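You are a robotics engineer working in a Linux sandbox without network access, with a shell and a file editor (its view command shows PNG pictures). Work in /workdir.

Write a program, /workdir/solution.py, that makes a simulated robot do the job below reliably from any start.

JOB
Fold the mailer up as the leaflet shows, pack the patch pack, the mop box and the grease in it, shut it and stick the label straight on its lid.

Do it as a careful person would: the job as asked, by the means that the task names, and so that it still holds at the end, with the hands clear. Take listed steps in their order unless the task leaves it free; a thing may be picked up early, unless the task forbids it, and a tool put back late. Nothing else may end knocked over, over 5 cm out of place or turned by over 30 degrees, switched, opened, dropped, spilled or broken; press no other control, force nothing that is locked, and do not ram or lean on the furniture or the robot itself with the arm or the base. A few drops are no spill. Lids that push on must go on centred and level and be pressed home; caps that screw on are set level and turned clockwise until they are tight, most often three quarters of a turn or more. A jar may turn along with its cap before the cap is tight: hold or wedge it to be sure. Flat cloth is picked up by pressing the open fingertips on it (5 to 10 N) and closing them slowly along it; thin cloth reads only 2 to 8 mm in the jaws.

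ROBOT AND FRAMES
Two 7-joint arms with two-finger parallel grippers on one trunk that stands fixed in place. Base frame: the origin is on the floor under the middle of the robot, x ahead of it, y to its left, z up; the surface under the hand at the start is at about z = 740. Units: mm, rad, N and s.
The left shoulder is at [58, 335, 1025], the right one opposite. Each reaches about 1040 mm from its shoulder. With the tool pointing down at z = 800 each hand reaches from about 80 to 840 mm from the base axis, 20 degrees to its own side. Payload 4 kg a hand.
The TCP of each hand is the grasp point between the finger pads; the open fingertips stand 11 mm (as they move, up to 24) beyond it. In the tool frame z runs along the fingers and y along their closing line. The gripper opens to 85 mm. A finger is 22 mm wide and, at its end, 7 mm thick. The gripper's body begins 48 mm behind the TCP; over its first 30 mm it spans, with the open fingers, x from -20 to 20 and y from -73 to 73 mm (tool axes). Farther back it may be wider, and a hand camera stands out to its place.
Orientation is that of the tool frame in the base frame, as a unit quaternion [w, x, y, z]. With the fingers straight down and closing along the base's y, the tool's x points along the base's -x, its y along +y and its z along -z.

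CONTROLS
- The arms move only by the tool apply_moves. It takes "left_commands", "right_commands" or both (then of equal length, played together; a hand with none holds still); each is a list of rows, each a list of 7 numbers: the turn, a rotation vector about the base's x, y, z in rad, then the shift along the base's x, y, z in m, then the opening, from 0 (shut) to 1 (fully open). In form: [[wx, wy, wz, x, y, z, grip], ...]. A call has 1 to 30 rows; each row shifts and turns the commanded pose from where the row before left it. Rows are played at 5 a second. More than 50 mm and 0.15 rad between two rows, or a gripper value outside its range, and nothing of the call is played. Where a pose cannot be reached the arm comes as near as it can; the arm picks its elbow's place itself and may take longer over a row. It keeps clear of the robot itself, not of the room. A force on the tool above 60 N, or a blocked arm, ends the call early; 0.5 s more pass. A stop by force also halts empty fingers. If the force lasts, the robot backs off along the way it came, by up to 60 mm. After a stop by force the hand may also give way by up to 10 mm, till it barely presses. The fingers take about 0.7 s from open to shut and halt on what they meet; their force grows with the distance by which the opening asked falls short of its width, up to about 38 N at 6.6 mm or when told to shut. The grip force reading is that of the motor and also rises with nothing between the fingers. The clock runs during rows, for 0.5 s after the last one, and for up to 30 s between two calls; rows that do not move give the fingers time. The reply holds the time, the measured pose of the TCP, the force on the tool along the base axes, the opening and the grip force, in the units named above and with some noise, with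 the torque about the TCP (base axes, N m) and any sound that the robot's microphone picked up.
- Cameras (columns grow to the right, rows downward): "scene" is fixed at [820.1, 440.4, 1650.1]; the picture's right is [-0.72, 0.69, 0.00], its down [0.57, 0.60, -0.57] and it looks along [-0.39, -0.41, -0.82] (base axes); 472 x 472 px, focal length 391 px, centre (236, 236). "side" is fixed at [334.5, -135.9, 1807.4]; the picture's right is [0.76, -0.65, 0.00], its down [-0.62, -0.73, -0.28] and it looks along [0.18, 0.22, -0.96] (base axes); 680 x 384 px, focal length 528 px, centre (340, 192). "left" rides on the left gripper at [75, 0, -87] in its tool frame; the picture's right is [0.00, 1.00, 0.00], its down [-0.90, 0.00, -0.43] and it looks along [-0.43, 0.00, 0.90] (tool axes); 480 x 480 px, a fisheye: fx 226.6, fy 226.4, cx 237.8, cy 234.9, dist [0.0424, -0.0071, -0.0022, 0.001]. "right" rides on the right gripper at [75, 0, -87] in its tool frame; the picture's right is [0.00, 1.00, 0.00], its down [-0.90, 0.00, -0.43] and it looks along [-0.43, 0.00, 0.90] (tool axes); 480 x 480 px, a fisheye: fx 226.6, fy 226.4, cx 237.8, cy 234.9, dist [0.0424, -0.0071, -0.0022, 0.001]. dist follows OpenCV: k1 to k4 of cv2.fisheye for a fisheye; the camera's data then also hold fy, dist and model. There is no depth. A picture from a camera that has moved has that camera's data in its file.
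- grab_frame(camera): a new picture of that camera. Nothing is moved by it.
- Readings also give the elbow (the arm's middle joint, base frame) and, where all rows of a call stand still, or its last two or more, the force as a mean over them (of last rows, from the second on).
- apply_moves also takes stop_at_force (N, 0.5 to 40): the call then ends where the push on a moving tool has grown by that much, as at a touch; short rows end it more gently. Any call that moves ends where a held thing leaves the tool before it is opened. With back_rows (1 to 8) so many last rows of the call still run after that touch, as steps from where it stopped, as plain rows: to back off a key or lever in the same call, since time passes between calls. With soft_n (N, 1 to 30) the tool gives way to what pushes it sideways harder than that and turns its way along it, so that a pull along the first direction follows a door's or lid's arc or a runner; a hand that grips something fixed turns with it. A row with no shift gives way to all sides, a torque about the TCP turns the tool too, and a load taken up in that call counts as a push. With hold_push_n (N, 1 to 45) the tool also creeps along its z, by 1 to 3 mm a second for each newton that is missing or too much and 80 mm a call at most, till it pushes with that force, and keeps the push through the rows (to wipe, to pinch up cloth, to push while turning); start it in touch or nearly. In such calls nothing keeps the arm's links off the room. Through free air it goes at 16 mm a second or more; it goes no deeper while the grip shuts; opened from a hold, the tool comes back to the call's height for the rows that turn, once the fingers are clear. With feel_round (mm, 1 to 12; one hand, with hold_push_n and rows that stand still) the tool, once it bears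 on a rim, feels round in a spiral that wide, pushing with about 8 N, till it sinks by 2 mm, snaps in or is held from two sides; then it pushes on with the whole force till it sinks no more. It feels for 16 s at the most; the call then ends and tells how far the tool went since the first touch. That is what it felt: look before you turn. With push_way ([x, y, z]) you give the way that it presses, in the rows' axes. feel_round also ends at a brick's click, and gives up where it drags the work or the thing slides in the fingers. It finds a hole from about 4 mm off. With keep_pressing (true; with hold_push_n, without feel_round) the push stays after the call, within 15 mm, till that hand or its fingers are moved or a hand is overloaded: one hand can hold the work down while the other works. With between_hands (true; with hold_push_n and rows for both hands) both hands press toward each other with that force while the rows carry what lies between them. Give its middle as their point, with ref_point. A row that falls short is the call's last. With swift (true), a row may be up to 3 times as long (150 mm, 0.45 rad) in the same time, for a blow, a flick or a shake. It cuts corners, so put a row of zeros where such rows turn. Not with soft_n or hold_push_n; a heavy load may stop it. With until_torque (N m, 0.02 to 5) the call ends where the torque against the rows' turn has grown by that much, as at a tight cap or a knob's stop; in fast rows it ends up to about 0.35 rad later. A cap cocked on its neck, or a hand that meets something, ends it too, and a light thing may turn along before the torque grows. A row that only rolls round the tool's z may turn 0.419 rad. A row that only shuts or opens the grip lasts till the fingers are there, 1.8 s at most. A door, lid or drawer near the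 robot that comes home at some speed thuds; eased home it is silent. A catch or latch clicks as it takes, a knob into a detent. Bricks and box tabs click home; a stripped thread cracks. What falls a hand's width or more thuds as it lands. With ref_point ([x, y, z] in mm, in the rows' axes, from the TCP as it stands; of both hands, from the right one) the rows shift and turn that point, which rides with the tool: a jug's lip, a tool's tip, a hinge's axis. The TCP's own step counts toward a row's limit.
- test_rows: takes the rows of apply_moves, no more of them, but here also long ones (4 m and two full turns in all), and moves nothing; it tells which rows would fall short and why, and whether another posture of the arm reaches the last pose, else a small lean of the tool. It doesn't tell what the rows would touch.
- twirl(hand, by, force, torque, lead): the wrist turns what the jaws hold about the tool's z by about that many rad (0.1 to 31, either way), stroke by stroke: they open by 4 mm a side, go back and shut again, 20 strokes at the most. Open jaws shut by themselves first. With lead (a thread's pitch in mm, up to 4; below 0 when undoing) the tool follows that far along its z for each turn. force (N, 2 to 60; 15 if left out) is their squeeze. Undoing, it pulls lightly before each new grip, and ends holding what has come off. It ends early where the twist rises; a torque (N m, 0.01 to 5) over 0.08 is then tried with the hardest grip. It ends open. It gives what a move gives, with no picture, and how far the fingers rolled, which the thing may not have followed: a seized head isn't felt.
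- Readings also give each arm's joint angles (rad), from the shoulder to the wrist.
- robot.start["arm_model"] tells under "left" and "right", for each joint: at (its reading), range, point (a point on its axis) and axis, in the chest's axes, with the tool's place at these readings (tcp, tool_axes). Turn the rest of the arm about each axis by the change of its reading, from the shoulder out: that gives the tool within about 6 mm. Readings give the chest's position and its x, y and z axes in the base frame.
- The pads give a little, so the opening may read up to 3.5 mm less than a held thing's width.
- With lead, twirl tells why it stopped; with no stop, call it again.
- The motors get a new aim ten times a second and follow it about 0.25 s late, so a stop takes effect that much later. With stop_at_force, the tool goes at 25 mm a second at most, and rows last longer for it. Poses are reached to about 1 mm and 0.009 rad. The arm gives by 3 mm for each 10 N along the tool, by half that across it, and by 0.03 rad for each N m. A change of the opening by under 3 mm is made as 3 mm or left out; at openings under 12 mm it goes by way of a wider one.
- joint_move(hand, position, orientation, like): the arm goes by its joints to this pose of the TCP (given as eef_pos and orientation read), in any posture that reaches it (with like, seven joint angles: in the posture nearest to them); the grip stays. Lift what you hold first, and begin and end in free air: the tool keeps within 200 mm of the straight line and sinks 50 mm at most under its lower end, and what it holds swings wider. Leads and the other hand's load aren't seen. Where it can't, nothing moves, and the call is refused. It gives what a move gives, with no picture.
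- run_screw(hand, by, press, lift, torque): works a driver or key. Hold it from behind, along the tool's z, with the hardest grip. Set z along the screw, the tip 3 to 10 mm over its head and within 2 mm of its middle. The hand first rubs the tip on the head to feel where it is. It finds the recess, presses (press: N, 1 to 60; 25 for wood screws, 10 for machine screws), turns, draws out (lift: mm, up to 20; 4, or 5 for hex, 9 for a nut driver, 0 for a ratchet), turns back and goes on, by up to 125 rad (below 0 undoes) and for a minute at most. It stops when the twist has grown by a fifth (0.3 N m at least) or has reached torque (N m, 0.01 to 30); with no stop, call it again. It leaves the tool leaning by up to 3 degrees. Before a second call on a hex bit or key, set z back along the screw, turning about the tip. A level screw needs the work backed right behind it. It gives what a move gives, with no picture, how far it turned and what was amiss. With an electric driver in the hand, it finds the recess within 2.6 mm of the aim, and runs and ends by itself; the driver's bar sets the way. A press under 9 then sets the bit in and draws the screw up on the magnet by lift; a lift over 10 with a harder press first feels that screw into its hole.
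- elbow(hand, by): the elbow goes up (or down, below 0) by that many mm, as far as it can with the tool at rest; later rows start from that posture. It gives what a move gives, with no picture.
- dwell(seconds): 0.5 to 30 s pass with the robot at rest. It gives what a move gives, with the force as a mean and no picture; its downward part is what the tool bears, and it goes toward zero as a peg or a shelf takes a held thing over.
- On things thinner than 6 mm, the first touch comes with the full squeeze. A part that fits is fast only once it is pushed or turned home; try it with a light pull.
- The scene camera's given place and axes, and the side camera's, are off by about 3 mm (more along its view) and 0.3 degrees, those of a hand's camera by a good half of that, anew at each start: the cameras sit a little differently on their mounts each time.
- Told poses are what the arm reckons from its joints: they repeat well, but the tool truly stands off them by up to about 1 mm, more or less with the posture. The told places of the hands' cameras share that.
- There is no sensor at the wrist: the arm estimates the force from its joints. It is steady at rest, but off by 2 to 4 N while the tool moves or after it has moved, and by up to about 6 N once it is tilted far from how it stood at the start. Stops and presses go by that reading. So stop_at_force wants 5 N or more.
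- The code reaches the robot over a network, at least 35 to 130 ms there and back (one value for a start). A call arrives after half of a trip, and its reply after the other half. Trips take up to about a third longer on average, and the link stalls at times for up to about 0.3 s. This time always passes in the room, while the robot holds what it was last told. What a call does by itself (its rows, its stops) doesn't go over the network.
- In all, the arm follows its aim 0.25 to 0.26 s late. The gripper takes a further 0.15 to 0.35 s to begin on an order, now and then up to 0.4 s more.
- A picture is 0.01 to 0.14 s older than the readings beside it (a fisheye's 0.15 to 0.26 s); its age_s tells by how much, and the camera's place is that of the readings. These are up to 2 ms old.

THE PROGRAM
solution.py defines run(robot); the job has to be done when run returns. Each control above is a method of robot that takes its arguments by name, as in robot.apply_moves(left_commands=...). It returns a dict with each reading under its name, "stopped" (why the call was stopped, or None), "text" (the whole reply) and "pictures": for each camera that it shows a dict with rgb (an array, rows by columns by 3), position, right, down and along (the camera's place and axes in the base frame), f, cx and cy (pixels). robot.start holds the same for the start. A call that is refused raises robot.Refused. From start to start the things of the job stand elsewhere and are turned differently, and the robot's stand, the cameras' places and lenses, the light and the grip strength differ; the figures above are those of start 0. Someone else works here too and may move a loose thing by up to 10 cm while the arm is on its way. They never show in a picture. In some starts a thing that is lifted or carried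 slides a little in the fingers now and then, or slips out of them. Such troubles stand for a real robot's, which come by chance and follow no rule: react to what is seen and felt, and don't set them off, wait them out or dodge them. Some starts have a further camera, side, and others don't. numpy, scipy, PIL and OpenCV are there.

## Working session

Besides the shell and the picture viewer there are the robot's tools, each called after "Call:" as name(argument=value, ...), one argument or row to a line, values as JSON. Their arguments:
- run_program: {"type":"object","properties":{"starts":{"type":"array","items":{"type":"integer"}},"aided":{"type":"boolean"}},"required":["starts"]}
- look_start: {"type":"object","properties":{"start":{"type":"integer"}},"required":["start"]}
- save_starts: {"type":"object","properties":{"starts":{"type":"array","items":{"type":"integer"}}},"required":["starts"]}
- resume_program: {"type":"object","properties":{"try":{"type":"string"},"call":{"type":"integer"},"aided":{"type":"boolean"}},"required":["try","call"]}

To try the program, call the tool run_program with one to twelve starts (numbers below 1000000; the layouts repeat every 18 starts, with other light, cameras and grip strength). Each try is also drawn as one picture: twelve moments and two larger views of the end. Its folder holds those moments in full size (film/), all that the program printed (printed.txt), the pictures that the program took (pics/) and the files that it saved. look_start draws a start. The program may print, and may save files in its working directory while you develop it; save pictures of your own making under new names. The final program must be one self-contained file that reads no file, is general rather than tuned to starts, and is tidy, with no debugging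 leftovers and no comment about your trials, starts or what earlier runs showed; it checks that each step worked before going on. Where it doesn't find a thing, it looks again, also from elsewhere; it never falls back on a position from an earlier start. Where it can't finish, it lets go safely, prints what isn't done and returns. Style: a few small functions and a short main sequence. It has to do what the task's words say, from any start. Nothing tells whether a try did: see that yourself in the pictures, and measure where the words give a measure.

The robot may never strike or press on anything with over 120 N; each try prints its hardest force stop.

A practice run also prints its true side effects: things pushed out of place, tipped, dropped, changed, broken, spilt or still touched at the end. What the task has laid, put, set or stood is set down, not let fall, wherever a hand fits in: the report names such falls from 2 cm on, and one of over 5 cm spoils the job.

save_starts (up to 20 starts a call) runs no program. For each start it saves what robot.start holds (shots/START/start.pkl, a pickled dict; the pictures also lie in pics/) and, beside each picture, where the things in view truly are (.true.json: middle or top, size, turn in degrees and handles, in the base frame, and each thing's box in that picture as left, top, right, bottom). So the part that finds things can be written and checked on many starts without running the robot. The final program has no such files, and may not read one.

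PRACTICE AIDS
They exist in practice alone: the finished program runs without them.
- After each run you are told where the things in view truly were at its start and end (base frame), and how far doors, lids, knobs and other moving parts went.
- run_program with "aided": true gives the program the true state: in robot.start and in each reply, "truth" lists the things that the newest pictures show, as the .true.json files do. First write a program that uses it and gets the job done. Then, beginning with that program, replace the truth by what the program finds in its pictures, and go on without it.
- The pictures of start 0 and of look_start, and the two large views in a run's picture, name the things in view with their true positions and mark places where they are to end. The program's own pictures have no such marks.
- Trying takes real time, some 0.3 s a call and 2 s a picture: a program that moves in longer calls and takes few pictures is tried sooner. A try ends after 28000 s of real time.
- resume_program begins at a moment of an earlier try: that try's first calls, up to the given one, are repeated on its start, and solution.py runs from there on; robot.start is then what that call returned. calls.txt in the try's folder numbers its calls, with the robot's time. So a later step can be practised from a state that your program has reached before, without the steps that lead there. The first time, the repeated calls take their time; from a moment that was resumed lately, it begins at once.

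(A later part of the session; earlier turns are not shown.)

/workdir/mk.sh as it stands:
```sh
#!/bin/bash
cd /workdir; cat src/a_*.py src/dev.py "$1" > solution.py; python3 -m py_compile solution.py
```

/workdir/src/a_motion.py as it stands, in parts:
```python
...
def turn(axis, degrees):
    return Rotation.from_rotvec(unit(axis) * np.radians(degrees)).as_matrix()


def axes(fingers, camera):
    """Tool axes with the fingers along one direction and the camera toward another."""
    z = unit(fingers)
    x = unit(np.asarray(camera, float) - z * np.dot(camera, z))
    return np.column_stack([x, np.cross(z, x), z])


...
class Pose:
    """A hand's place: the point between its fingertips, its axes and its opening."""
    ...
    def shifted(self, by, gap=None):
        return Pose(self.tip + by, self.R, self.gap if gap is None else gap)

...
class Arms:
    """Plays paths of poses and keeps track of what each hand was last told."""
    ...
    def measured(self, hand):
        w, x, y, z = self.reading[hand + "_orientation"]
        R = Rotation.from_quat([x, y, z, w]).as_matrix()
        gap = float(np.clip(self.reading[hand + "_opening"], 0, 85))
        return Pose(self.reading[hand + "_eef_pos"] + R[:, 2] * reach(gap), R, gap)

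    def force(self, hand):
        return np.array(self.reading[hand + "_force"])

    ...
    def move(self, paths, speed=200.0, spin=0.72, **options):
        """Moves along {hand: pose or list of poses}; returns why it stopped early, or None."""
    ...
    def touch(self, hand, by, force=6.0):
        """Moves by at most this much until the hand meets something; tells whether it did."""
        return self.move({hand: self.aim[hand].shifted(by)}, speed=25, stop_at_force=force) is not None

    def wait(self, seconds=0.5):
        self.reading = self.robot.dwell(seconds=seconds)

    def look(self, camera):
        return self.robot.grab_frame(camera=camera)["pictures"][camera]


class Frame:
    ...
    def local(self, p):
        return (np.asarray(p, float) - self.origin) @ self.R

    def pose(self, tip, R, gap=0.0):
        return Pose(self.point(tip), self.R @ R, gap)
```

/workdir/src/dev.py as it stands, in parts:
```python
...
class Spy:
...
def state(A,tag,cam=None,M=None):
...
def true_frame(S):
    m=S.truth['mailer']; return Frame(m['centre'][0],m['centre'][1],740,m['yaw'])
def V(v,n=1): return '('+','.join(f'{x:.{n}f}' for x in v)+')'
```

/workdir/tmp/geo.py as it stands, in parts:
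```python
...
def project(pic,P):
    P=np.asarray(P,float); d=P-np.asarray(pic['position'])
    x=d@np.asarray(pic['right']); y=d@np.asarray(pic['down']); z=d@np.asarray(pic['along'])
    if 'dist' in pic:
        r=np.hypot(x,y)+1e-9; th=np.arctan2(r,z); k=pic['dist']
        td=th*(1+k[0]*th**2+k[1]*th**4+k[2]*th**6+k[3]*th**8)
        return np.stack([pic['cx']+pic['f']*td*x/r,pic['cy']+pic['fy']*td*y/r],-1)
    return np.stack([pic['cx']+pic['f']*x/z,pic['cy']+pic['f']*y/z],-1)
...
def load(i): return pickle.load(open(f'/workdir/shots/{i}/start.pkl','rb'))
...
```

Call:
run_program(
  starts=[2],
  aided=true,
)

```text
start 2: the program ran to its end; ended at 16 s after 17 calls; force stops 0; side effects: order box is still touched; picture: runs/009_start2/film.png
truly, at the start (base frame, mm): mailer middle [513.0, 11.0, 741.0], turned -86.0 degrees; patch pack middle [447.0, 342.0, 749.0], turned -74.0 degrees; mailer inside top [517.0, 12.0, 743.0], turned -86.0 degrees; mop box middle [643.0, 298.0, 748.0], turned 56.0 degrees; grease middle [442.0, -358.0, 750.0], turned 132.0 degrees; label middle [603.0, -298.0, 816.0], turned -112.0 degrees; mailer left wall top middle [503.0, 171.0, 742.0], turned to -0.0 degrees (shut 90.0, open 0.0); mailer left outer wall middle [505.0, 139.0, 741.0], turned to 0.0 degrees (shut 90.0, open 0.0); mailer left inner wall middle [501.0, 203.0, 742.0], turned to -0.0 degrees (shut 90.0, open 0.0); mailer left back ear middle [589.0, 136.0, 742.0], turned to 0.0 degrees (shut 90.0, open 0.0); mailer left front ear middle [421.0, 126.0, 741.0], turned to -0.0 degrees (shut 90.0, open 0.0); mailer right inner wall middle [525.0, -180.0, 741.0], turned to 0.0 degrees (shut 90.0, open 0.0); mailer right wall top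 middle [523.0, -148.0, 741.0], turned to 0.0 degrees (shut 90.0, open 0.0); mailer right outer wall middle [521.0, -116.0, 741.0], turned to -0.0 degrees (shut 90.0, open 0.0); mailer right front ear middle [436.0, -113.0, 741.0], turned to -0.0 degrees (shut 90.0, open 0.0); mailer left lid wing middle [676.0, 130.0, 742.0], turned to 0.0 degrees (shut 90.0, open 0.0)
truly, at the end (base frame, mm): mailer middle [516.0, 13.0, 741.0], turned -87.0 degrees; patch pack middle [447.0, 342.0, 749.0], turned -74.0 degrees; mailer inside top [520.0, 13.0, 743.0], turned -87.0 degrees; mop box middle [643.0, 298.0, 748.0], turned 56.0 degrees; grease middle [442.0, -358.0, 750.0], turned 132.0 degrees; label middle [603.0, -298.0, 816.0], turned -112.0 degrees; mailer back wall middle [601.0, 17.0, 741.0], turned to 0.0 degrees (shut 90.0, open 0.0); mailer front wall middle [431.0, 8.0, 742.0], turned to 0.2 degrees (shut 90.0, open 0.0); mailer right back ear middle [606.0, -102.0, 742.0], turned to 0.0 degrees (shut 90.0, open 0.0); mailer right outer wall middle [523.0, -115.0, 742.0], turned to 0.1 degrees (shut 90.0, open 0.0); mailer left front ear middle [425.0, 128.0, 742.0], turned to 0.0 degrees (shut 90.0, open 0.0); mailer right wall top middle [525.0, -147.0, 742.0], turned to -0.0 degrees (shut 90.0, open 0.0); mailer lid middle [685.0, 22.0, 742.0], turned to 0.1 degrees (shut 90.0, open 0.0); mailer right lid wing middle [692.0, -86.0, 742.0], turned to 0.0 degrees (shut 90.0, open 0.0); mailer left outer wall middle [509.0, 140.0, 742.0], turned to 0.1 degrees (shut 90.0, open 0.0); mailer right front ear middle [438.0, -112.0, 742.0], turned to 0.0 degrees (shut 90.0, open 0.0)
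truly, parts that move: mailer left wall top turns from 90 (shut) to 0 (open) degrees: -0 at the start, -0 to -0 on the way, -0 at the end; mailer left outer wall turns from 90 (shut) to 0 (open) degrees: 0 at the start, 0 to 0.1 on the way, 0.1 at the end; mailer left inner wall turns from 90 (shut) to 0 (open) degrees: -0 at the start, -0 to -0 on the way, -0 at the end; mailer left back ear turns from 90 (shut) to 0 (open) degrees: 0 at the start, 0 to 0 on the way, 0 at the end; mailer left front ear turns from 90 (shut) to 0 (open) degrees: -0 at the start, -0 to -0 on the way, 0 at the end; mailer right inner wall turns from 90 (shut) to 0 (open) degrees: 0 at the start, 0 to 0 on the way, 0 at the end; mailer right wall top turns from 90 (shut) to 0 (open) degrees: 0 at the start, 0 to 0 on the way, -0 at the end; mailer right outer wall turns from 90 (shut) to 0 (open) degrees: -0 at the start, -0 to 0.1 on the way, 0.1 at the end
   [3] stopped in row 4 (right hand): touch
   [4] stopped in row 4 (left hand): touch
[6] start: M(513,12,741) -86 t0 |  |l (-30.0,-135.5,1.7) d(-0.0,-0.5,-0.3) f(1,-1,-1) g0 |r (19.8,39.9,3.9) d(-0.2,-0.1,14.5) f(4,-8,27) g0
[7] lift 0: M(515,12,741) -87 t0 |  |l (-31.3,-122.8,1.7) d(-1.3,-5.3,-0.2) f(1,-8,-0) g0 |r (19.4,42.2,4.0) d(-0.6,2.2,14.6) f(3,-5,25) g0
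[8] lift 3: M(515,12,741) -87 t0 | F=1 |l (-31.0,-122.6,3.0) d(-1.0,-5.2,-1.5) f(0,-6,-2) g0 |r (19.4,42.2,4.0) d(-0.6,2.2,14.6) f(3,-5,25) g0
[9] lift 6: M(515,13,741) -87 t0 | F=2 |l (-30.6,-121.9,5.7) d(-0.6,-4.7,-1.4) f(1,-6,-3) g0 |r (19.4,42.4,4.0) d(-0.6,2.4,14.7) f(3,-4,25) g0
[10] lift 10: M(516,13,741) -87 t0 | F=5 |l (-31.0,-121.7,8.8) d(-1.0,-5.0,-1.8) f(1,-5,-3) g0 |r (19.3,42.4,4.0) d(-0.7,2.4,14.7) f(3,-4,25) g0
[11] lift 15: M(516,13,741) -87 t0 |  |l (-30.2,-116.2,14.9) d(-0.2,-0.4,-0.0) f(2,-1,-2) g0 |r (19.3,42.5,4.0) d(-0.7,2.5,14.7) f(3,-4,25) g0
[12] lift 20: M(516,13,741) -87 t0 |  |l (-30.6,-115.5,19.2) d(-0.6,-1.0,0.1) f(1,-1,-2) g0 |r (19.3,42.5,4.0) d(-0.7,2.5,14.7) f(3,-4,25) g0
[13] lift 25: M(516,13,741) -87 t0 |  |l (-29.9,-113.9,23.3) d(0.1,-1.1,0.2) f(1,-0,-2) g0 |r (19.3,42.5,4.0) d(-0.7,2.5,14.7) f(2,-5,25) g0
[14] lift 30: M(516,13,741) -87 t0 |  |l (-30.0,-111.5,26.8) d(0.0,-0.7,-0.2) f(1,0,-2) g0 |r (19.2,42.5,4.0) d(-0.8,2.5,14.7) f(3,-4,25) g0
[15] lift 35: M(516,13,741) -87 t0 |  |l (-30.3,-109.6,30.9) d(-0.3,-1.2,0.3) f(2,0,-2) g0 |r (19.2,42.6,4.0) d(-0.8,2.6,14.7) f(2,-4,25) g0
[16] lift 40: M(516,13,741) -87 t0 |  |l (-29.6,-106.8,34.7) d(0.4,-1.0,0.6) f(2,-1,-1) g0 |r (19.2,42.6,4.0) d(-0.8,2.6,14.7) f(3,-4,25) g0
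[17] lift 45: M(516,13,741) -87 t0 |  |l (-29.5,-103.8,37.8) d(0.5,-1.0,0.5) f(2,-1,-1) g0 |r (19.2,42.6,4.0) d(-0.8,2.6,14.7) f(3,-4,25) g0
```

```bash
cd /workdir; cat > tmp/e1.py <<'E'
def run(robot):
    S=Spy(robot); A=Arms(S); M=true_frame(S)
    D=axes(-Z,-Y); RH=turn(Y,30)@D; K=turn(X,25)@D
    A.move({'right':M.pose([75,35,60],RH),'left':M.pose([-50,-145,60],K)})
    A.move({'right':M.pose([75,35,14],RH),'left':M.pose([-50,-145,0],K)})
    A.touch('right',-20*Z)
    A.move({'right':A.aim['right'].shifted(-16*Z)})
    def P(a,r=52,R=K,off=1.5):
        a=np.radians(a); e=np.array([-50,-56.5-r*np.cos(a)-off*np.sin(a),r*np.sin(a)+1.5-off*np.cos(a)])
        return M.pose(e+R[:,0]*11,R)
    A.move({'left':[M.pose([-50,-135,-12],K),P(-8)]},speed=60)
    state(A,'start','left',M)
    def sh(t):
        q=S.seen; f=A.force('left')@M.R
        print(t,q['mailer front wall']['now'],V(f),q['mailer']['centre'])
    for a in (0,5,10,15,20,30,40,50):
        A.move({'left':P(a)},speed=40); A.wait(.5); sh(a)
    def back(top):
        A.move({'left':[P(a) for a in np.arange(top,-5,-10)]},speed=80)
        sh('rel'); A.wait(5); sh('later')
    back(50)
    for top in (70,95,120,145):
        A.move({'left':[P(a) for a in np.arange(10,top+1,5)]},speed=80); A.wait(.5)
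        sh(f'fold {top}'); back(top)
    A.move({'left':[P(a) for a in np.arange(10,146,5)]},speed=80); A.wait(10); sh('held'); back(145); A.wait(30); sh('much later')
E
./mk.sh tmp/e1.py
```

```text
(no output)
```

Call:
run_program(
  starts=[5],
  aided=true,
)

```text
start 5: the program ran to its end; ended at 144 s after 45 calls; force stops 0; side effects: order box is still touched; picture: runs/010_start5/film.png
truly, at the start (base frame, mm): mailer middle [472.0, 7.0, 741.0], turned -90.0 degrees; patch pack middle [482.0, 299.0, 749.0], turned -138.0 degrees; mailer inside top [476.0, 7.0, 743.0], turned -90.0 degrees; mop box middle [617.0, 242.0, 748.0], turned 76.0 degrees; grease middle [625.0, -383.0, 750.0], turned -116.0 degrees; label middle [710.0, -419.0, 816.0], turned -76.0 degrees; mailer right inner wall middle [470.0, -184.0, 741.0], turned to 0.0 degrees (shut 90.0, open 0.0); mailer right wall top middle [471.0, -152.0, 741.0], turned to 0.0 degrees (shut 90.0, open 0.0); mailer left outer wall middle [473.0, 135.0, 741.0], turned to -0.0 degrees (shut 90.0, open 0.0); mailer left front ear middle [388.0, 128.0, 741.0], turned to -0.0 degrees (shut 90.0, open 0.0); mailer left wall top middle [473.0, 167.0, 741.0], turned to 0.0 degrees (shut 90.0, open 0.0); label feeder middle [761.0, -406.0, 777.0], turned -76.0 degrees; mailer left inner wall middle [473.0, 199.0, 741.0], turned to 0.0 degrees (shut 90.0, open 0.0); mailer right back ear middle [555.0, -113.0, 741.0], turned to 0.0 degrees (shut 90.0, open 0.0); mailer left back ear middle [557.0, 127.0, 741.0], turned to 0.0 degrees (shut 90.0, open 0.0); mailer right outer wall middle [471.0, -120.0, 741.0], turned to -0.0 degrees (shut 90.0, open 0.0)
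truly, at the end (base frame, mm): mailer middle [476.0, 10.0, 741.0], turned -92.0 degrees; patch pack middle [482.0, 299.0, 749.0], turned -138.0 degrees; mailer inside top [480.0, 10.0, 743.0], turned -92.0 degrees; mop box middle [617.0, 242.0, 748.0], turned 76.0 degrees; grease middle [625.0, -383.0, 750.0], turned -116.0 degrees; label middle [710.0, -419.0, 816.0], turned -76.0 degrees; mailer right outer wall middle [472.0, -117.0, 742.0], turned to 0.1 degrees (shut 90.0, open 0.0); mailer right back ear middle [556.0, -113.0, 742.0], turned to 0.1 degrees (shut 90.0, open 0.0); mailer front wall middle [391.0, 14.0, 742.0], turned to 0.9 degrees (shut 90.0, open 0.0); mailer right wall top middle [470.0, -149.0, 742.0], turned to -0.0 degrees (shut 90.0, open 0.0); mailer left front ear middle [397.0, 133.0, 742.0], turned to 0.1 degrees (shut 90.0, open 0.0); mailer back wall middle [562.0, 7.0, 742.0], turned to 0.1 degrees (shut 90.0, open 0.0); mailer right inner wall middle [469.0, -181.0, 742.0], turned to -0.0 degrees (shut 90.0, open 0.0); mailer right front ear middle [388.0, -106.0, 742.0], turned to 0.1 degrees (shut 90.0, open 0.0); mailer right lid wing middle [643.0, -104.0, 742.0], turned to 0.0 degrees (shut 90.0, open 0.0); mailer lid middle [646.0, 4.0, 742.0], turned to -0.1 degrees (shut 90.0, open 0.0)
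truly, parts that move: mailer right inner wall turns from 90 (shut) to 0 (open) degrees: 0 at the start, 0 to 0 on the way, -0 at the end; mailer right wall top turns from 90 (shut) to 0 (open) degrees: 0 at the start, 0 to 0 on the way, -0 at the end; mailer left outer wall turns from 90 (shut) to 0 (open) degrees: -0 at the start, -0 to -0 on the way, -0 at the end; mailer left front ear turns from 90 (shut) to 0 (open) degrees: -0 at the start, -0 to 0.1 on the way, 0.1 at the end; mailer left wall top turns from 90 (shut) to 0 (open) degrees: 0 at the start, 0 to 0 on the way, -0 at the end; mailer left inner wall turns from 90 (shut) to 0 (open) degrees: 0 at the start, 0 to 0 on the way, 0 at the end; mailer right back ear turns from 90 (shut) to 0 (open) degrees: 0 at the start, 0 to 0.1 on the way, 0.1 at the end; mailer left back ear turns from 90 (shut) to 0 (open) degrees: 0 at the start, 0 to 0 on the way, 0 at the end
   [3] stopped in row 4 (right hand): touch
[6] start: M(473,8,741) -91 t0 |  |l (-50.4,-119.5,-11.8) d(-0.4,-1.8,0.1) f(0,-3,-2) g0 |r (75.0,35.6,3.3) d(-0.0,0.6,14.2) f(4,-5,31) g0
0 5.2 (-0.0,-1.7,-3.0) [473.0, 8.0, 741.0]
5 7.1 (0.2,-1.3,-0.8) [474.0, 9.0, 741.0]
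10 0.3 (0.9,0.4,-0.7) [476.0, 10.0, 741.0]
15 0.3 (0.2,-0.1,-1.5) [476.0, 10.0, 741.0]
20 0.3 (0.9,-0.1,-1.1) [476.0, 10.0, 741.0]
30 0.3 (0.6,0.5,-1.3) [476.0, 10.0, 741.0]
40 0.3 (0.4,1.2,-1.0) [476.0, 10.0, 741.0]
50 0.3 (0.1,1.6,-0.9) [476.0, 10.0, 741.0]
rel -0.0 (-0.1,0.1,-1.6) [476.0, 10.0, 741.0]
later 0.0 (-0.2,0.1,-1.8) [476.0, 10.0, 741.0]
fold 70 0.5 (0.2,1.7,-1.6) [476.0, 10.0, 741.0]
rel -0.0 (-0.1,0.4,-1.5) [476.0, 10.0, 741.0]
later -0.0 (-0.3,0.3,-1.8) [476.0, 10.0, 741.0]
fold 95 1.3 (1.2,1.7,-2.3) [476.0, 10.0, 741.0]
rel 1.3 (-0.1,0.1,-0.7) [476.0, 10.0, 741.0]
later 1.3 (0.0,0.1,-0.6) [476.0, 10.0, 741.0]
fold 120 1.3 (0.6,1.5,-1.1) [476.0, 10.0, 741.0]
rel 1.3 (1.0,-0.2,-0.6) [476.0, 10.0, 741.0]
later 1.3 (0.8,-0.0,-0.6) [476.0, 10.0, 741.0]
fold 145 1.3 (0.4,0.4,0.1) [476.0, 10.0, 741.0]
rel 1.3 (0.3,0.7,-0.7) [476.0, 10.0, 741.0]
later 1.3 (0.2,0.6,-0.8) [476.0, 10.0, 741.0]
held 1.2 (1.3,0.4,-0.7) [476.0, 10.0, 741.0]
rel 1.0 (0.8,1.0,0.2) [476.0, 10.0, 741.0]
later 0.9 (0.9,0.9,0.3) [476.0, 10.0, 741.0]
much later 0.9 (1.0,0.8,0.4) [476.0, 10.0, 741.0]
```

```bash
cd /workdir; cat > tmp/e1.py <<'E'
def run(robot):
    S=Spy(robot); A=Arms(S); M=true_frame(S)
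    D=axes(-Z,-Y); RH=turn(Y,30)@axes(-Z,-X); K=turn(X,45)@axes(-Z,Y)
    A.move({'right':M.pose([75,0,160],RH,70),'left':M.pose([-150,-100,160],D)})
    A.move({'left':M.pose([-100,-100,160],axes(-Z,X))})
    A.move({'left':M.pose([-50,-145,100],K)})
    A.move({'right':M.pose([75,0,14],RH,70),'left':M.pose([-50,-145,0],K)})
    A.touch('right',-20*Z)
    A.move({'right':A.aim['right'].shifted(-16*Z)})
    def P(a,r=50,off=1.5):
        R=turn(X,np.interp(a,[0,40,90,145],[45,35,5,-10]))@axes(-Z,Y)
        a=np.radians(a); e=np.array([-50,-56.5-r*np.cos(a)-off*np.sin(a),r*np.sin(a)+1.5-off*np.cos(a)])
        return M.pose(e-R[:,0]*11,R)
    A.move({'left':[M.pose([-50,-135,-25],K),P(-14)]},speed=60)
    state(A,'start','right',M)
    def sh(t):
        q=S.seen; f=A.force('left')@M.R
        print(t,q['mailer front wall']['now'],V(f),q['mailer']['centre'],V(M.local(A.measured('left').tip)-M.local(A.aim['left'].tip)))
    for a in (-5,0,5,10,15,20,30,40,50):
        A.move({'left':P(a)},speed=40); A.wait(.5); sh(a)
    def back(top):
        A.move({'left':[P(a) for a in np.arange(top,-11,-10)]},speed=80)
        sh('rel'); A.wait(5); sh('later')
    back(50)
    for top in (70,95,120,145):
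        A.move({'left':[P(a) for a in np.arange(10,top+1,5)]},speed=80); A.wait(.5)
        sh(f'fold {top}'); back(top)
    A.move({'left':[P(a) for a in np.arange(10,146,5)]},speed=80); A.wait(10); sh('held'); back(145); A.wait(30); sh('much later')
E
./mk.sh tmp/e1.py
```

```text
(no output)
```

Call:
run_program(
  starts=[5],
  aided=true,
)

```text
start 5: the program ran to its end; ended at 162 s after 49 calls; force stops 0; side effects: order box is still touched; picture: runs/011_start5/film.png
truly, at the start (base frame, mm): mailer middle [472.0, 7.0, 741.0], turned -90.0 degrees; patch pack middle [482.0, 299.0, 749.0], turned -138.0 degrees; mailer inside top [476.0, 7.0, 743.0], turned -90.0 degrees; mop box middle [617.0, 242.0, 748.0], turned 76.0 degrees; grease middle [625.0, -383.0, 750.0], turned -116.0 degrees; label middle [710.0, -419.0, 816.0], turned -76.0 degrees; mailer right inner wall middle [470.0, -184.0, 741.0], turned to 0.0 degrees (shut 90.0, open 0.0); mailer right wall top middle [471.0, -152.0, 741.0], turned to 0.0 degrees (shut 90.0, open 0.0); mailer left outer wall middle [473.0, 135.0, 741.0], turned to -0.0 degrees (shut 90.0, open 0.0); mailer left front ear middle [388.0, 128.0, 741.0], turned to -0.0 degrees (shut 90.0, open 0.0); mailer left wall top middle [473.0, 167.0, 741.0], turned to 0.0 degrees (shut 90.0, open 0.0); label feeder middle [761.0, -406.0, 777.0], turned -76.0 degrees; mailer left inner wall middle [473.0, 199.0, 741.0], turned to 0.0 degrees (shut 90.0, open 0.0); mailer right back ear middle [555.0, -113.0, 741.0], turned to 0.0 degrees (shut 90.0, open 0.0); mailer left back ear middle [557.0, 127.0, 741.0], turned to 0.0 degrees (shut 90.0, open 0.0); mailer right outer wall middle [471.0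, -120.0, 741.0], turned to -0.0 degrees (shut 90.0, open 0.0)
truly, at the end (base frame, mm): mailer middle [482.0, 6.0, 741.0], turned -94.0 degrees; patch pack middle [482.0, 299.0, 749.0], turned -138.0 degrees; mailer inside top [486.0, 6.0, 743.0], turned -94.0 degrees; mop box middle [617.0, 242.0, 748.0], turned 76.0 degrees; grease middle [625.0, -383.0, 750.0], turned -116.0 degrees; label middle [710.0, -419.0, 816.0], turned -76.0 degrees; mailer right outer wall middle [474.0, -121.0, 742.0], turned to 0.8 degrees (shut 90.0, open 0.0); mailer front wall middle [403.0, 12.0, 759.0], turned to 37.2 degrees (shut 90.0, open 0.0); mailer right wall top middle [472.0, -153.0, 742.0], turned to -0.0 degrees (shut 90.0, open 0.0); mailer right front ear middle [396.0, -108.0, 758.0], turned to -1.0 degrees (shut 90.0, open 0.0); mailer right back ear middle [558.0, -119.0, 742.0], turned to 1.2 degrees (shut 90.0, open 0.0); mailer left front ear middle [412.0, 131.0, 758.0], turned to -0.0 degrees (shut 90.0, open 0.0); mailer right inner wall middle [469.0, -185.0, 743.0], turned to -0.0 degrees (shut 90.0, open 0.0); mailer back wall middle [568.0, 1.0, 741.0], turned to 0.0 degrees (shut 90.0, open 0.0); mailer left outer wall middle [491.0, 134.0, 742.0], turned to -0.0 degrees (shut 90.0, open 0.0); mailer right lid wing middle [645.0, -113.0, 742.0], turned to 1.2 degrees (shut 90.0, open 0.0)
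truly, parts that move: mailer right inner wall turns from 90 (shut) to 0 (open) degrees: 0 at the start, 0 to 0 on the way, -0 at the end; mailer right wall top turns from 90 (shut) to 0 (open) degrees: 0 at the start, 0 to 0 on the way, -0 at the end; mailer left outer wall turns from 90 (shut) to 0 (open) degrees: -0 at the start, -0 to -0 on the way, -0 at the end; mailer left front ear turns from 90 (shut) to 0 (open) degrees: -0 at the start, -0 to -0 on the way, -0 at the end; mailer left wall top turns from 90 (shut) to 0 (open) degrees: 0 at the start, 0 to 0 on the way, -0 at the end; mailer left inner wall turns from 90 (shut) to 0 (open) degrees: 0 at the start, 0 to 0 on the way, 0 at the end; mailer right back ear turns from 90 (shut) to 0 (open) degrees: 0 at the start, 0 to 2.8 on the way, 1.2 at the end; mailer left back ear turns from 90 (shut) to 0 (open) degrees: 0 at the start, 0 to 0 on the way, 0 at the end
   [5] stopped in row 3 (right hand): touch
[8] start: M(472,7,741) -90 t0 |  |l (-49.8,-112.4,-19.5) d(0.2,0.1,0.3) f(2,2,-1) g0 |r (74.8,0.4,7.2) d(-0.2,0.4,14.6) f(2,-4,34) g74
-5 2.5 (2.4,1.7,-2.5) [472.0, 7.0, 741.0] (0.5,-0.2,-0.5)
0 6.1 (0.9,1.1,-4.3) [472.0, 7.0, 741.0] (-0.0,-0.7,-0.4)
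5 9.7 (-0.1,0.5,-5.7) [472.0, 8.0, 742.0] (0.2,-0.2,0.0)
10 11.5 (1.6,0.4,-5.9) [472.0, 8.0, 743.0] (0.4,-0.8,-0.6)
15 13.5 (-0.1,-0.2,-5.6) [473.0, 8.0, 745.0] (0.2,-0.9,-0.9)
20 15.6 (0.1,-1.1,-5.4) [474.0, 8.0, 746.0] (0.1,-1.0,-0.8)
30 23.8 (1.2,-1.8,-5.4) [474.0, 8.0, 746.0] (0.5,-1.3,-0.7)
40 33.8 (0.2,-2.2,-4.2) [475.0, 8.0, 745.0] (0.2,-1.5,-0.8)
50 45.7 (-1.0,-0.5,-3.1) [475.0, 8.0, 742.0] (-1.2,-0.8,-0.5)
rel 21.3 (0.6,1.7,-1.0) [475.0, 8.0, 741.0] (-0.0,0.1,-0.2)
later 21.3 (0.5,1.7,-1.1) [475.0, 8.0, 741.0] (0.1,-0.2,0.1)
fold 70 65.2 (0.5,-2.1,-2.4) [475.0, 8.0, 741.0] (0.1,-0.8,0.2)
rel 32.1 (0.4,0.7,-0.4) [476.0, 8.0, 741.0] (0.2,-0.4,-0.2)
later 32.1 (0.5,0.6,-0.5) [476.0, 8.0, 741.0] (-0.0,-0.5,-0.1)
fold 95 77.7 (-2.4,-6.7,-1.2) [482.0, 7.0, 741.0] (-0.7,-3.0,-0.7)
rel 39.3 (1.2,1.8,-0.2) [482.0, 7.0, 741.0] (0.3,-0.6,0.1)
later 39.3 (0.9,1.8,-0.2) [482.0, 7.0, 741.0] (0.1,-0.7,0.0)
fold 120 39.1 (-0.1,-0.5,0.4) [482.0, 7.0, 741.0] (0.2,-0.6,-0.9)
rel 38.7 (0.5,1.7,-0.5) [482.0, 6.0, 741.0] (0.5,-0.7,-0.7)
later 38.7 (0.5,1.7,-0.5) [482.0, 6.0, 741.0] (0.5,-0.7,-0.4)
fold 145 39.3 (-0.8,-0.7,-1.2) [482.0, 6.0, 741.0] (0.2,-0.3,-0.4)
rel 37.2 (0.6,1.7,-0.5) [482.0, 6.0, 741.0] (0.4,-0.4,-0.6)
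later 37.2 (0.6,1.7,-0.5) [482.0, 6.0, 741.0] (0.3,-0.3,-0.3)
held 37.2 (-1.1,-1.4,-0.2) [482.0, 6.0, 741.0] (0.2,-0.4,-0.8)
rel 37.2 (2.1,1.9,-0.8) [482.0, 6.0, 741.0] (0.5,-0.1,-0.8)
later 37.2 (2.1,1.9,-0.7) [482.0, 6.0, 741.0] (0.4,-0.4,-0.7)
much later 37.2 (2.0,2.0,-0.8) [482.0, 6.0, 741.0] (0.4,-0.4,-0.7)
```

```bash
cd /workdir; cat > tmp/e1.py <<'E'
def run(robot):
    S=Spy(robot); A=Arms(S)
    D=axes(-Z,-X)
    A.move({'left':Pose([480,170,900],axes([0,-1,-.15],Z),85),'right':Pose([480,-120,860],D,0)})
    A.move({'left':Pose([480,130,900],axes([0,-1,-.45],Z),85)})
    out=[]
    for a,g in ((0,0),(-90,0),(-90,85),(-180,0)):
        A.move({'right':Pose([480,-100,850],turn(Z,a)@D,g)}); A.wait(1); p=A.look('left'); m=A.measured('right'); out.append((p,m.tcp,m.R,m.gap,A.reading['right_joint angles']))
    print(A.reading['left_eef_pos'])
    pickle.dump(out,open('g.pkl','wb'))
E
./mk.sh tmp/e1.py
cat > tmp/hand.py <<'E'
import numpy as np
def bar(p,q,r,hx):
    "box around a link in the tool's y-z plane"
    p,q=np.array(p,float),np.array(q,float); d=q-p; L=np.linalg.norm(d); d/=L
    R=np.array([[1,0,0],[0,d[1],d[0]],[0,-d[0],d[1]]])
    return np.array([0,*(p+q)/2]),R,np.array([hx,r,L/2+r*.8])
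def box(lo,hi): lo,hi=np.array(lo,float),np.array(hi,float); return (lo+hi)/2,np.eye(3),(hi-lo)/2
def hand_boxes(gap):
    "name -> (centre, R, half) in the TCP frame"
    B={}; z0=-138.4
    s=(gap/2-5.6)/57.5; a=np.arcsin(s); da=np.radians(40.06)-a
    J=np.array([13.2+57.5*s,60.9+57.5*np.cos(a)+z0]); K=J+[18,-6.5]
    Dv=np.array([30.6,54.9+z0]); C=Dv+[31.5*np.cos(da)+4.1*np.sin(da),31.5*np.sin(da)-4.1*np.cos(da)]
    tip=J[1]+44.5
    for n,m in(('+',1),('-',-1)):
        f=lambda p:(m*p[0],p[1])
        y0,y1=sorted((m*gap/2,m*(gap/2+7.3)))
        B['pad'+n]=box([-11,y0,tip-37.5],[11,y1,tip])
        B['heel'+n]=bar(f(J+[1.5,0]),f(J+[1.5,14]),5,8)
        B['follower'+n]=bar(f(J),f(K),6,13.5)
        B['spring'+n]=bar(f((13.2,60.9+z0)),f(J),5.5,19.5)
        B['coupler'+n]=bar(f(C),f(K),5.5,13.5)
        B['driver'+n]=bar(f(Dv),f(C),7,12)
    B['palm']=box([-30,-42,-100],[30,42,-66])
    B['body']=box([-38,-40,-150],[38,40,-95])
    B['wrist']=box([-44,-44,-360],[44,44,-150])
    B['camera']=box([62,-16,-118],[100,16,-82])
    B['bracket']=box([35,-8,-145],[80,8,-110])
    B['block']=box([-62,-20,-140],[-35,20,-100])
    B['vision']=box([40,-45,-185],[85,45,-150])
    return B
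CORN=np.array([[i,j,k] for i in(-1,1) for j in(-1,1) for k in(-1,1)])
EDGES=[(a,b) for a in range(8) for b in range(a) if bin(a^b).count('1')==1]
def corners(b): return b[0]+(CORN*b[2])@b[1].T
E
```

```text
(no output)
```

Call:
run_program(
  starts=[11],
)

```text
start 11: the program ran to its end; ended at 19 s after 14 calls; force stops 0; side effects: none; picture: runs/012_start11/film.png
truly, at the start (base frame, mm): mailer middle [521.0, 54.0, 741.0], turned -86.0 degrees; patch pack middle [576.0, 365.0, 749.0], turned -75.0 degrees; mailer inside top [525.0, 54.0, 743.0], turned -86.0 degrees; mop box middle [473.0, 408.0, 748.0], turned 77.0 degrees; grease middle [593.0, -319.0, 750.0], turned -99.0 degrees; label middle [659.0, -306.0, 816.0], turned -69.0 degrees; mailer right inner wall middle [533.0, -137.0, 741.0], turned to 0.0 degrees (shut 90.0, open 0.0); mailer right wall top middle [531.0, -105.0, 741.0], turned to 0.0 degrees (shut 90.0, open 0.0); mailer right outer wall middle [529.0, -73.0, 741.0], turned to -0.0 degrees (shut 90.0, open 0.0); mailer right front ear middle [445.0, -71.0, 741.0], turned to -0.0 degrees (shut 90.0, open 0.0); mailer left inner wall middle [509.0, 245.0, 741.0], turned to 0.0 degrees (shut 90.0, open 0.0); mailer left wall top middle [511.0, 214.0, 741.0], turned to 0.0 degrees (shut 90.0, open 0.0); mailer right back ear middle [613.0, -60.0, 741.0], turned to 0.0 degrees (shut 90.0, open 0.0); label feeder middle [709.0, -286.0, 777.0], turned -69.0 degrees; mailer left outer wall middle [513.0, 181.0, 741.0], turned to -0.0 degrees (shut 90.0, open 0.0); mailer left front ear middle [429.0, 168.0, 741.0], turned to -0.0 degrees (shut 90.0, open 0.0)
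truly, at the end (base frame, mm): mailer middle [521.0, 54.0, 741.0], turned -86.0 degrees; patch pack middle [576.0, 365.0, 749.0], turned -75.0 degrees; mailer inside top [525.0, 54.0, 743.0], turned -86.0 degrees; mop box middle [473.0, 408.0, 748.0], turned 77.0 degrees; grease middle [593.0, -319.0, 750.0], turned -99.0 degrees; label middle [659.0, -306.0, 816.0], turned -69.0 degrees; mailer right front ear middle [445.0, -71.0, 741.0], turned to -0.0 degrees (shut 90.0, open 0.0); mailer right wall top middle [531.0, -105.0, 741.0], turned to 0.0 degrees (shut 90.0, open 0.0); mailer right outer wall middle [529.0, -73.0, 741.0], turned to -0.0 degrees (shut 90.0, open 0.0); mailer right inner wall middle [533.0, -137.0, 741.0], turned to 0.0 degrees (shut 90.0, open 0.0); mailer left outer wall middle [513.0, 181.0, 741.0], turned to -0.0 degrees (shut 90.0, open 0.0); mailer left front ear middle [429.0, 168.0, 741.0], turned to -0.0 degrees (shut 90.0, open 0.0); mailer left wall top middle [511.0, 214.0, 741.0], turned to 0.0 degrees (shut 90.0, open 0.0); mailer right back ear middle [613.0, -60.0, 741.0], turned to 0.0 degrees (shut 90.0, open 0.0); mailer front wall middle [436.0, 49.0, 741.0], turned to -0.0 degrees (shut 90.0, open 0.0); mailer left inner wall middle [509.0, 245.0, 741.0], turned to 0.0 degrees (shut 90.0, open 0.0)
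truly, parts that move: mailer right inner wall turns from 90 (shut) to 0 (open) degrees: 0 at the start, 0 to 0 on the way, 0 at the end; mailer right wall top turns from 90 (shut) to 0 (open) degrees: 0 at the start, 0 to 0 on the way, 0 at the end; mailer right outer wall turns from 90 (shut) to 0 (open) degrees: -0 at the start, -0 to -0 on the way, -0 at the end; mailer right front ear turns from 90 (shut) to 0 (open) degrees: -0 at the start, -0 to -0 on the way, -0 at the end; mailer left inner wall turns from 90 (shut) to 0 (open) degrees: 0 at the start, 0 to 0 on the way, 0 at the end; mailer left wall top turns from 90 (shut) to 0 (open) degrees: 0 at the start, 0 to 0 on the way, 0 at the end; mailer right back ear turns from 90 (shut) to 0 (open) degrees: 0 at the start, 0 to 0 on the way, 0 at the end; mailer left outer wall turns from 90 (shut) to 0 (open) degrees: -0 at the start, -0 to -0 on the way, -0 at the end
[479.7, 140.4, 904.7]
```

```bash
cd /workdir; cat > tmp/v.py <<'E'
import sys,glob; sys.path.insert(0,'tmp')
from geo import *; from hand import *
out=pickle.load(open(sorted(glob.glob('runs/*/g.pkl'))[-1],'rb'))
ims=[]
for p,tcp,R,gap,j in out:
    im=(255*(p['rgb']/255.)**.55).astype(np.uint8)
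    s=3; im=cv2.resize(im,None,fx=s,fy=s,interpolation=cv2.INTER_CUBIC)[...,::-1].copy()
    for n,b in hand_boxes(gap).items():
        c=tcp+corners(b)@R.T
        for a,e in EDGES:
            uv=(project(p,np.linspace(c[a],c[e],6))+.5)*s
            cv2.polylines(im,[uv.astype(np.int32)],False,(0,255,0),1)
    ims.append(im[0:900,480:960])
cv2.imwrite('tmp/a.png',np.hstack(ims))
E
python3 tmp/v.py
```

```text
(no output)
```

View /workdir/tmp/a.png

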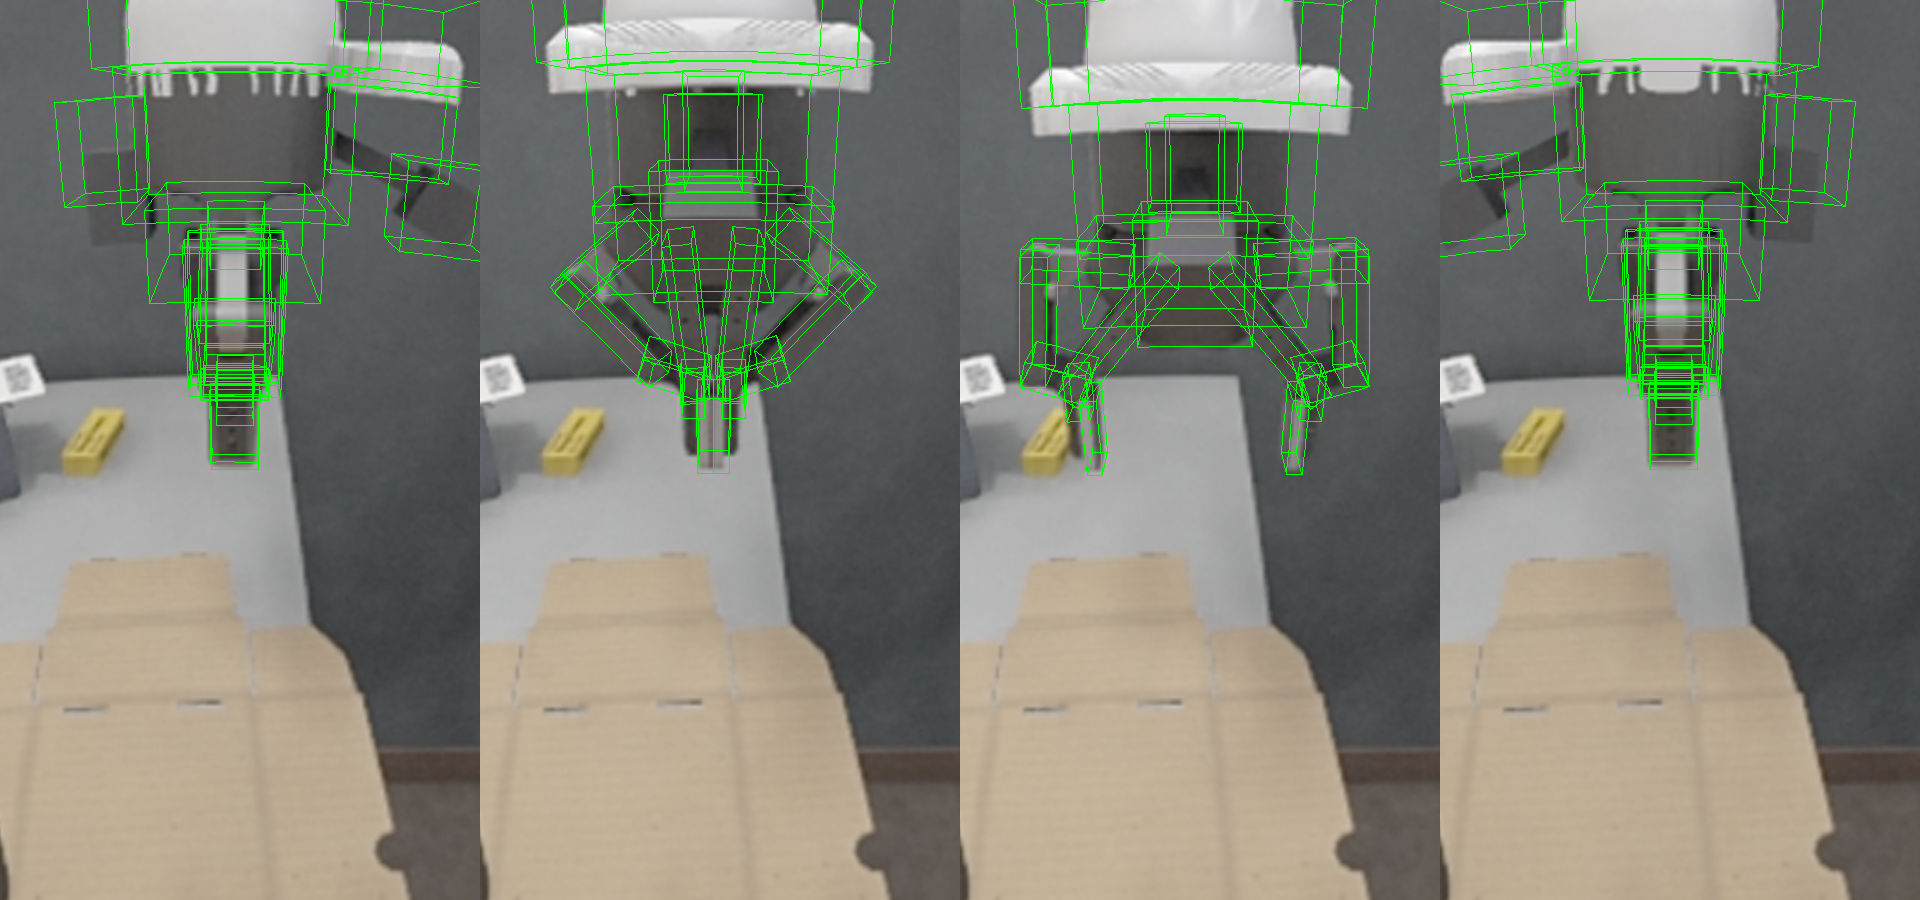

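```bash
cd /workdir; python3 - <<'E'
s=open('tmp/hand.py').read()
s=s.replace("B['heel'+n]=bar(f(J+[1.5,0]),f(J+[1.5,14]),5,8)","y0,y1=sorted((m*gap/2,m*(gap/2+12.5))); B['heel'+n]=box([-9,y0,tip-42],[9,y1,tip-7])")
s=s.replace("box([-30,-42,-100],[30,42,-66])","box([-20,-42,-100],[20,42,-66])").replace("box([-38,-40,-150],[38,40,-95])","box([-37,-38,-150],[37,38,-88])").replace("box([-44,-44,-360],[44,44,-150])","box([-39,-39,-360],[39,39,-150])")
s=s.replace("box([62,-16,-118],[100,16,-82])","box([62,-16,-120],[102,16,-82])").replace("box([35,-8,-145],[80,8,-110])","box([35,-6,-128],[75,6,-102])").replace("box([-62,-20,-140],[-35,20,-100])","box([-53,-20,-122],[-35,20,-85])").replace("box([40,-45,-185],[85,45,-150])","box([40,-46,-165],[88,46,-138])")
open('tmp/hand.py','w').write(s)
E
cat > tmp/e1.py <<'E'
def run(robot):
    S=Spy(robot); A=Arms(S); M=true_frame(S)
    D=axes(-Z,-Y); RH=turn(Y,35)@D; U=-25
    A.move({'right':M.pose([U,22,60],RH),'left':M.pose([U,-135,60],D)})
    A.move({'right':M.pose([U,22,14],RH),'left':M.pose([U,-135,8],D)})
    A.touch('right',-20*Z); A.touch('left',-20*Z)
    A.move({'right':A.aim['right'].shifted(-18*Z)})
    state(A,'start','left',M)
    z0=M.local(A.aim['left'].tip)[2]
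    def P(a,r,R=D,off=1.5):
        a=np.radians(a); e=np.array([U,-56.5-r*np.cos(a)-off*np.sin(a),z0+r*np.sin(a)+1.5-off*np.cos(a)])
        return M.pose(e+R[:,0]*11,R)
    def sh(t):
        q=S.seen; f=A.force('left')@M.R
        print(t,q['mailer front wall']['now'],V(f),q['mailer']['centre'],q['mailer']['yaw'],V(M.local(A.measured('left').tip)-M.local(A.aim['left'].tip)))
    for a,i in ((0,14),(5,14),(10,14),(15,14),(20,13),(30,11),(40,9),(50,7),(60,5)):
        A.move({'left':P(a,57.5).shifted(M.R@[0,i*np.cos(np.radians(a)),-i*np.sin(np.radians(a))*.5])},speed=40); sh(a)
    def Q(a): return P(a,48,turn(X,np.interp(a,[40,90,170],[20,5,25]))@D)
    def back(top):
        A.move({'left':[Q(a) for a in np.arange(top,15,-10)]},speed=120); sh('rel')
    for top in (90,120,140,160,172):
        A.move({'left':[Q(a) for a in np.arange(60,top+1,4)]},speed=120); sh(f'fold {top}'); back(top)
    A.move({'left':[Q(a) for a in np.arange(60,173,4)]},speed=120); A.wait(10); sh('held'); back(172); A.wait(30); sh('much later')
E
./mk.sh tmp/e1.py
```

```text
(no output)
```

Call:
run_program(
  starts=[2],
  aided=true,
)

```text
start 2: the program ran to its end; ended at 107 s after 29 calls; force stops 0; side effects: order box is still touched; picture: runs/013_start2/film.png
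truly, at the start (base frame, mm): mailer middle [513.0, 11.0, 741.0], turned -86.0 degrees; patch pack middle [447.0, 342.0, 749.0], turned -74.0 degrees; mailer inside top [517.0, 12.0, 743.0], turned -86.0 degrees; mop box middle [643.0, 298.0, 748.0], turned 56.0 degrees; grease middle [442.0, -358.0, 750.0], turned 132.0 degrees; label middle [603.0, -298.0, 816.0], turned -112.0 degrees; mailer left wall top middle [503.0, 171.0, 742.0], turned to -0.0 degrees (shut 90.0, open 0.0); mailer left outer wall middle [505.0, 139.0, 741.0], turned to 0.0 degrees (shut 90.0, open 0.0); mailer left inner wall middle [501.0, 203.0, 742.0], turned to -0.0 degrees (shut 90.0, open 0.0); mailer left back ear middle [589.0, 136.0, 742.0], turned to 0.0 degrees (shut 90.0, open 0.0); mailer left front ear middle [421.0, 126.0, 741.0], turned to -0.0 degrees (shut 90.0, open 0.0); mailer right inner wall middle [525.0, -180.0, 741.0], turned to 0.0 degrees (shut 90.0, open 0.0); mailer right wall top middle [523.0, -148.0, 741.0], turned to 0.0 degrees (shut 90.0, open 0.0); mailer right outer wall middle [521.0, -116.0, 741.0], turned to -0.0 degrees (shut 90.0, open 0.0); mailer right front ear middle [436.0, -113.0, 741.0], turned to -0.0 degrees (shut 90.0, open 0.0); mailer left lid wing middle [676.0, 130.0, 742.0], turned to 0.0 degrees (shut 90.0, open 0.0)
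truly, at the end (base frame, mm): mailer middle [527.0, 16.0, 741.0], turned -87.0 degrees; patch pack middle [447.0, 342.0, 749.0], turned -74.0 degrees; mailer inside top [531.0, 16.0, 743.0], turned -87.0 degrees; mop box middle [643.0, 298.0, 748.0], turned 56.0 degrees; grease middle [442.0, -358.0, 750.0], turned 132.0 degrees; label middle [603.0, -298.0, 816.0], turned -112.0 degrees; mailer front wall middle [442.0, 11.0, 742.0], turned to 0.3 degrees (shut 90.0, open 0.0); mailer back wall middle [612.0, 21.0, 742.0], turned to 0.0 degrees (shut 90.0, open 0.0); mailer left front ear middle [436.0, 131.0, 742.0], turned to 0.3 degrees (shut 90.0, open 0.0); mailer left outer wall middle [520.0, 143.0, 742.0], turned to 0.5 degrees (shut 90.0, open 0.0); mailer left back ear middle [604.0, 140.0, 742.0], turned to 0.3 degrees (shut 90.0, open 0.0); mailer right outer wall middle [534.0, -111.0, 742.0], turned to 0.2 degrees (shut 90.0, open 0.0); mailer left wall top middle [518.0, 176.0, 742.0], turned to -0.0 degrees (shut 90.0, open 0.0); mailer right back ear middle [618.0, -99.0, 742.0], turned to 0.2 degrees (shut 90.0, open 0.0); mailer right front ear middle [449.0, -108.0, 742.0], turned to 0.1 degrees (shut 90.0, open 0.0); mailer lid middle [696.0, 25.0, 742.0], turned to -0.0 degrees (shut 90.0, open 0.0)
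truly, parts that move: mailer left wall top turns from 90 (shut) to 0 (open) degrees: -0 at the start, -0 to -0 on the way, -0 at the end; mailer left outer wall turns from 90 (shut) to 0 (open) degrees: 0 at the start, 0 to 0.5 on the way, 0.5 at the end; mailer left inner wall turns from 90 (shut) to 0 (open) degrees: -0 at the start, -0 to -0 on the way, -0 at the end; mailer left back ear turns from 90 (shut) to 0 (open) degrees: 0 at the start, 0 to 0.3 on the way, 0.3 at the end; mailer left front ear turns from 90 (shut) to 0 (open) degrees: -0 at the start, -0 to 0.3 on the way, 0.3 at the end; mailer right inner wall turns from 90 (shut) to 0 (open) degrees: 0 at the start, 0 to 0 on the way, 0 at the end; mailer right wall top turns from 90 (shut) to 0 (open) degrees: 0 at the start, 0 to 0 on the way, 0 at the end; mailer right outer wall turns from 90 (shut) to 0 (open) degrees: -0 at the start, -0 to 0.4 on the way, 0.2 at the end
   [3] stopped in row 4 (right hand): touch
   [4] stopped in row 4 (left hand): touch
[6] start: M(513,12,741) -86 t0 |  |l (-25.4,-135.6,-0.0) d(-0.4,-0.6,0.2) f(0,-2,-1) g0 |r (-25.2,21.9,3.8) d(-0.2,-0.1,16.4) f(6,-9,30) g0
0 0.0 (-0.0,-12.1,1.6) [519.0, 13.0, 741.0] -86.0 (-1.4,-7.8,0.3)
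5 2.0 (-0.4,-11.0,-2.3) [519.0, 13.0, 741.0] -86.0 (-1.2,-7.9,-2.3)
10 5.8 (-0.2,-10.5,-2.8) [519.0, 13.0, 741.0] -86.0 (-1.3,-7.9,-2.9)
15 10.0 (-0.1,-10.9,-3.4) [519.0, 13.0, 741.0] -86.0 (-1.4,-8.0,-2.9)
20 0.0 (1.7,-1.2,-0.7) [519.0, 13.0, 741.0] -86.0 (-0.4,-0.6,-0.4)
30 0.0 (1.1,-1.3,-1.3) [519.0, 13.0, 741.0] -86.0 (-0.7,-0.2,0.6)
40 0.0 (1.3,-0.5,-2.3) [519.0, 13.0, 741.0] -86.0 (-0.7,-1.0,0.1)
50 0.0 (1.4,-0.3,-1.9) [519.0, 13.0, 741.0] -86.0 (-1.0,-0.9,0.4)
60 0.0 (1.4,-0.9,-0.6) [519.0, 13.0, 741.0] -86.0 (-0.4,-0.2,-0.1)
fold 90 0.0 (1.5,-0.4,-1.1) [519.0, 13.0, 741.0] -86.0 (-1.1,-0.6,0.7)
rel 0.0 (0.2,-0.3,-0.1) [519.0, 13.0, 741.0] -86.0 (-1.0,-0.8,-0.5)
fold 120 0.0 (1.0,-0.5,-0.8) [519.0, 13.0, 741.0] -86.0 (-1.3,-0.7,0.5)
rel 0.0 (0.7,-0.2,-1.4) [519.0, 13.0, 741.0] -86.0 (-0.8,-1.7,-0.1)
fold 140 0.0 (0.2,-1.3,-1.5) [519.0, 13.0, 741.0] -86.0 (-1.2,-0.8,0.2)
rel 0.0 (1.2,0.2,-1.8) [519.0, 13.0, 741.0] -86.0 (-1.9,-1.1,0.0)
fold 160 0.0 (-4.6,-3.3,10.2) [519.0, 13.0, 741.0] -86.0 (-0.2,-1.3,5.8)
rel 0.0 (1.1,0.2,-0.1) [519.0, 14.0, 741.0] -86.0 (-1.3,-1.1,0.1)
fold 172 0.0 (0.3,-2.0,2.4) [519.0, 14.0, 741.0] -86.0 (-0.3,-1.3,2.5)
rel 0.2 (1.2,-0.2,-1.1) [521.0, 14.0, 741.0] -87.0 (-1.5,-1.3,0.1)
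held 0.2 (1.0,-0.1,3.4) [521.0, 15.0, 741.0] -87.0 (-1.1,0.3,2.5)
rel 0.3 (0.6,-0.9,0.4) [526.0, 15.0, 741.0] -87.0 (-1.5,-0.4,-1.0)
much later 0.3 (0.9,-1.1,0.0) [527.0, 16.0, 741.0] -87.0 (-1.0,-0.0,-0.8)
```

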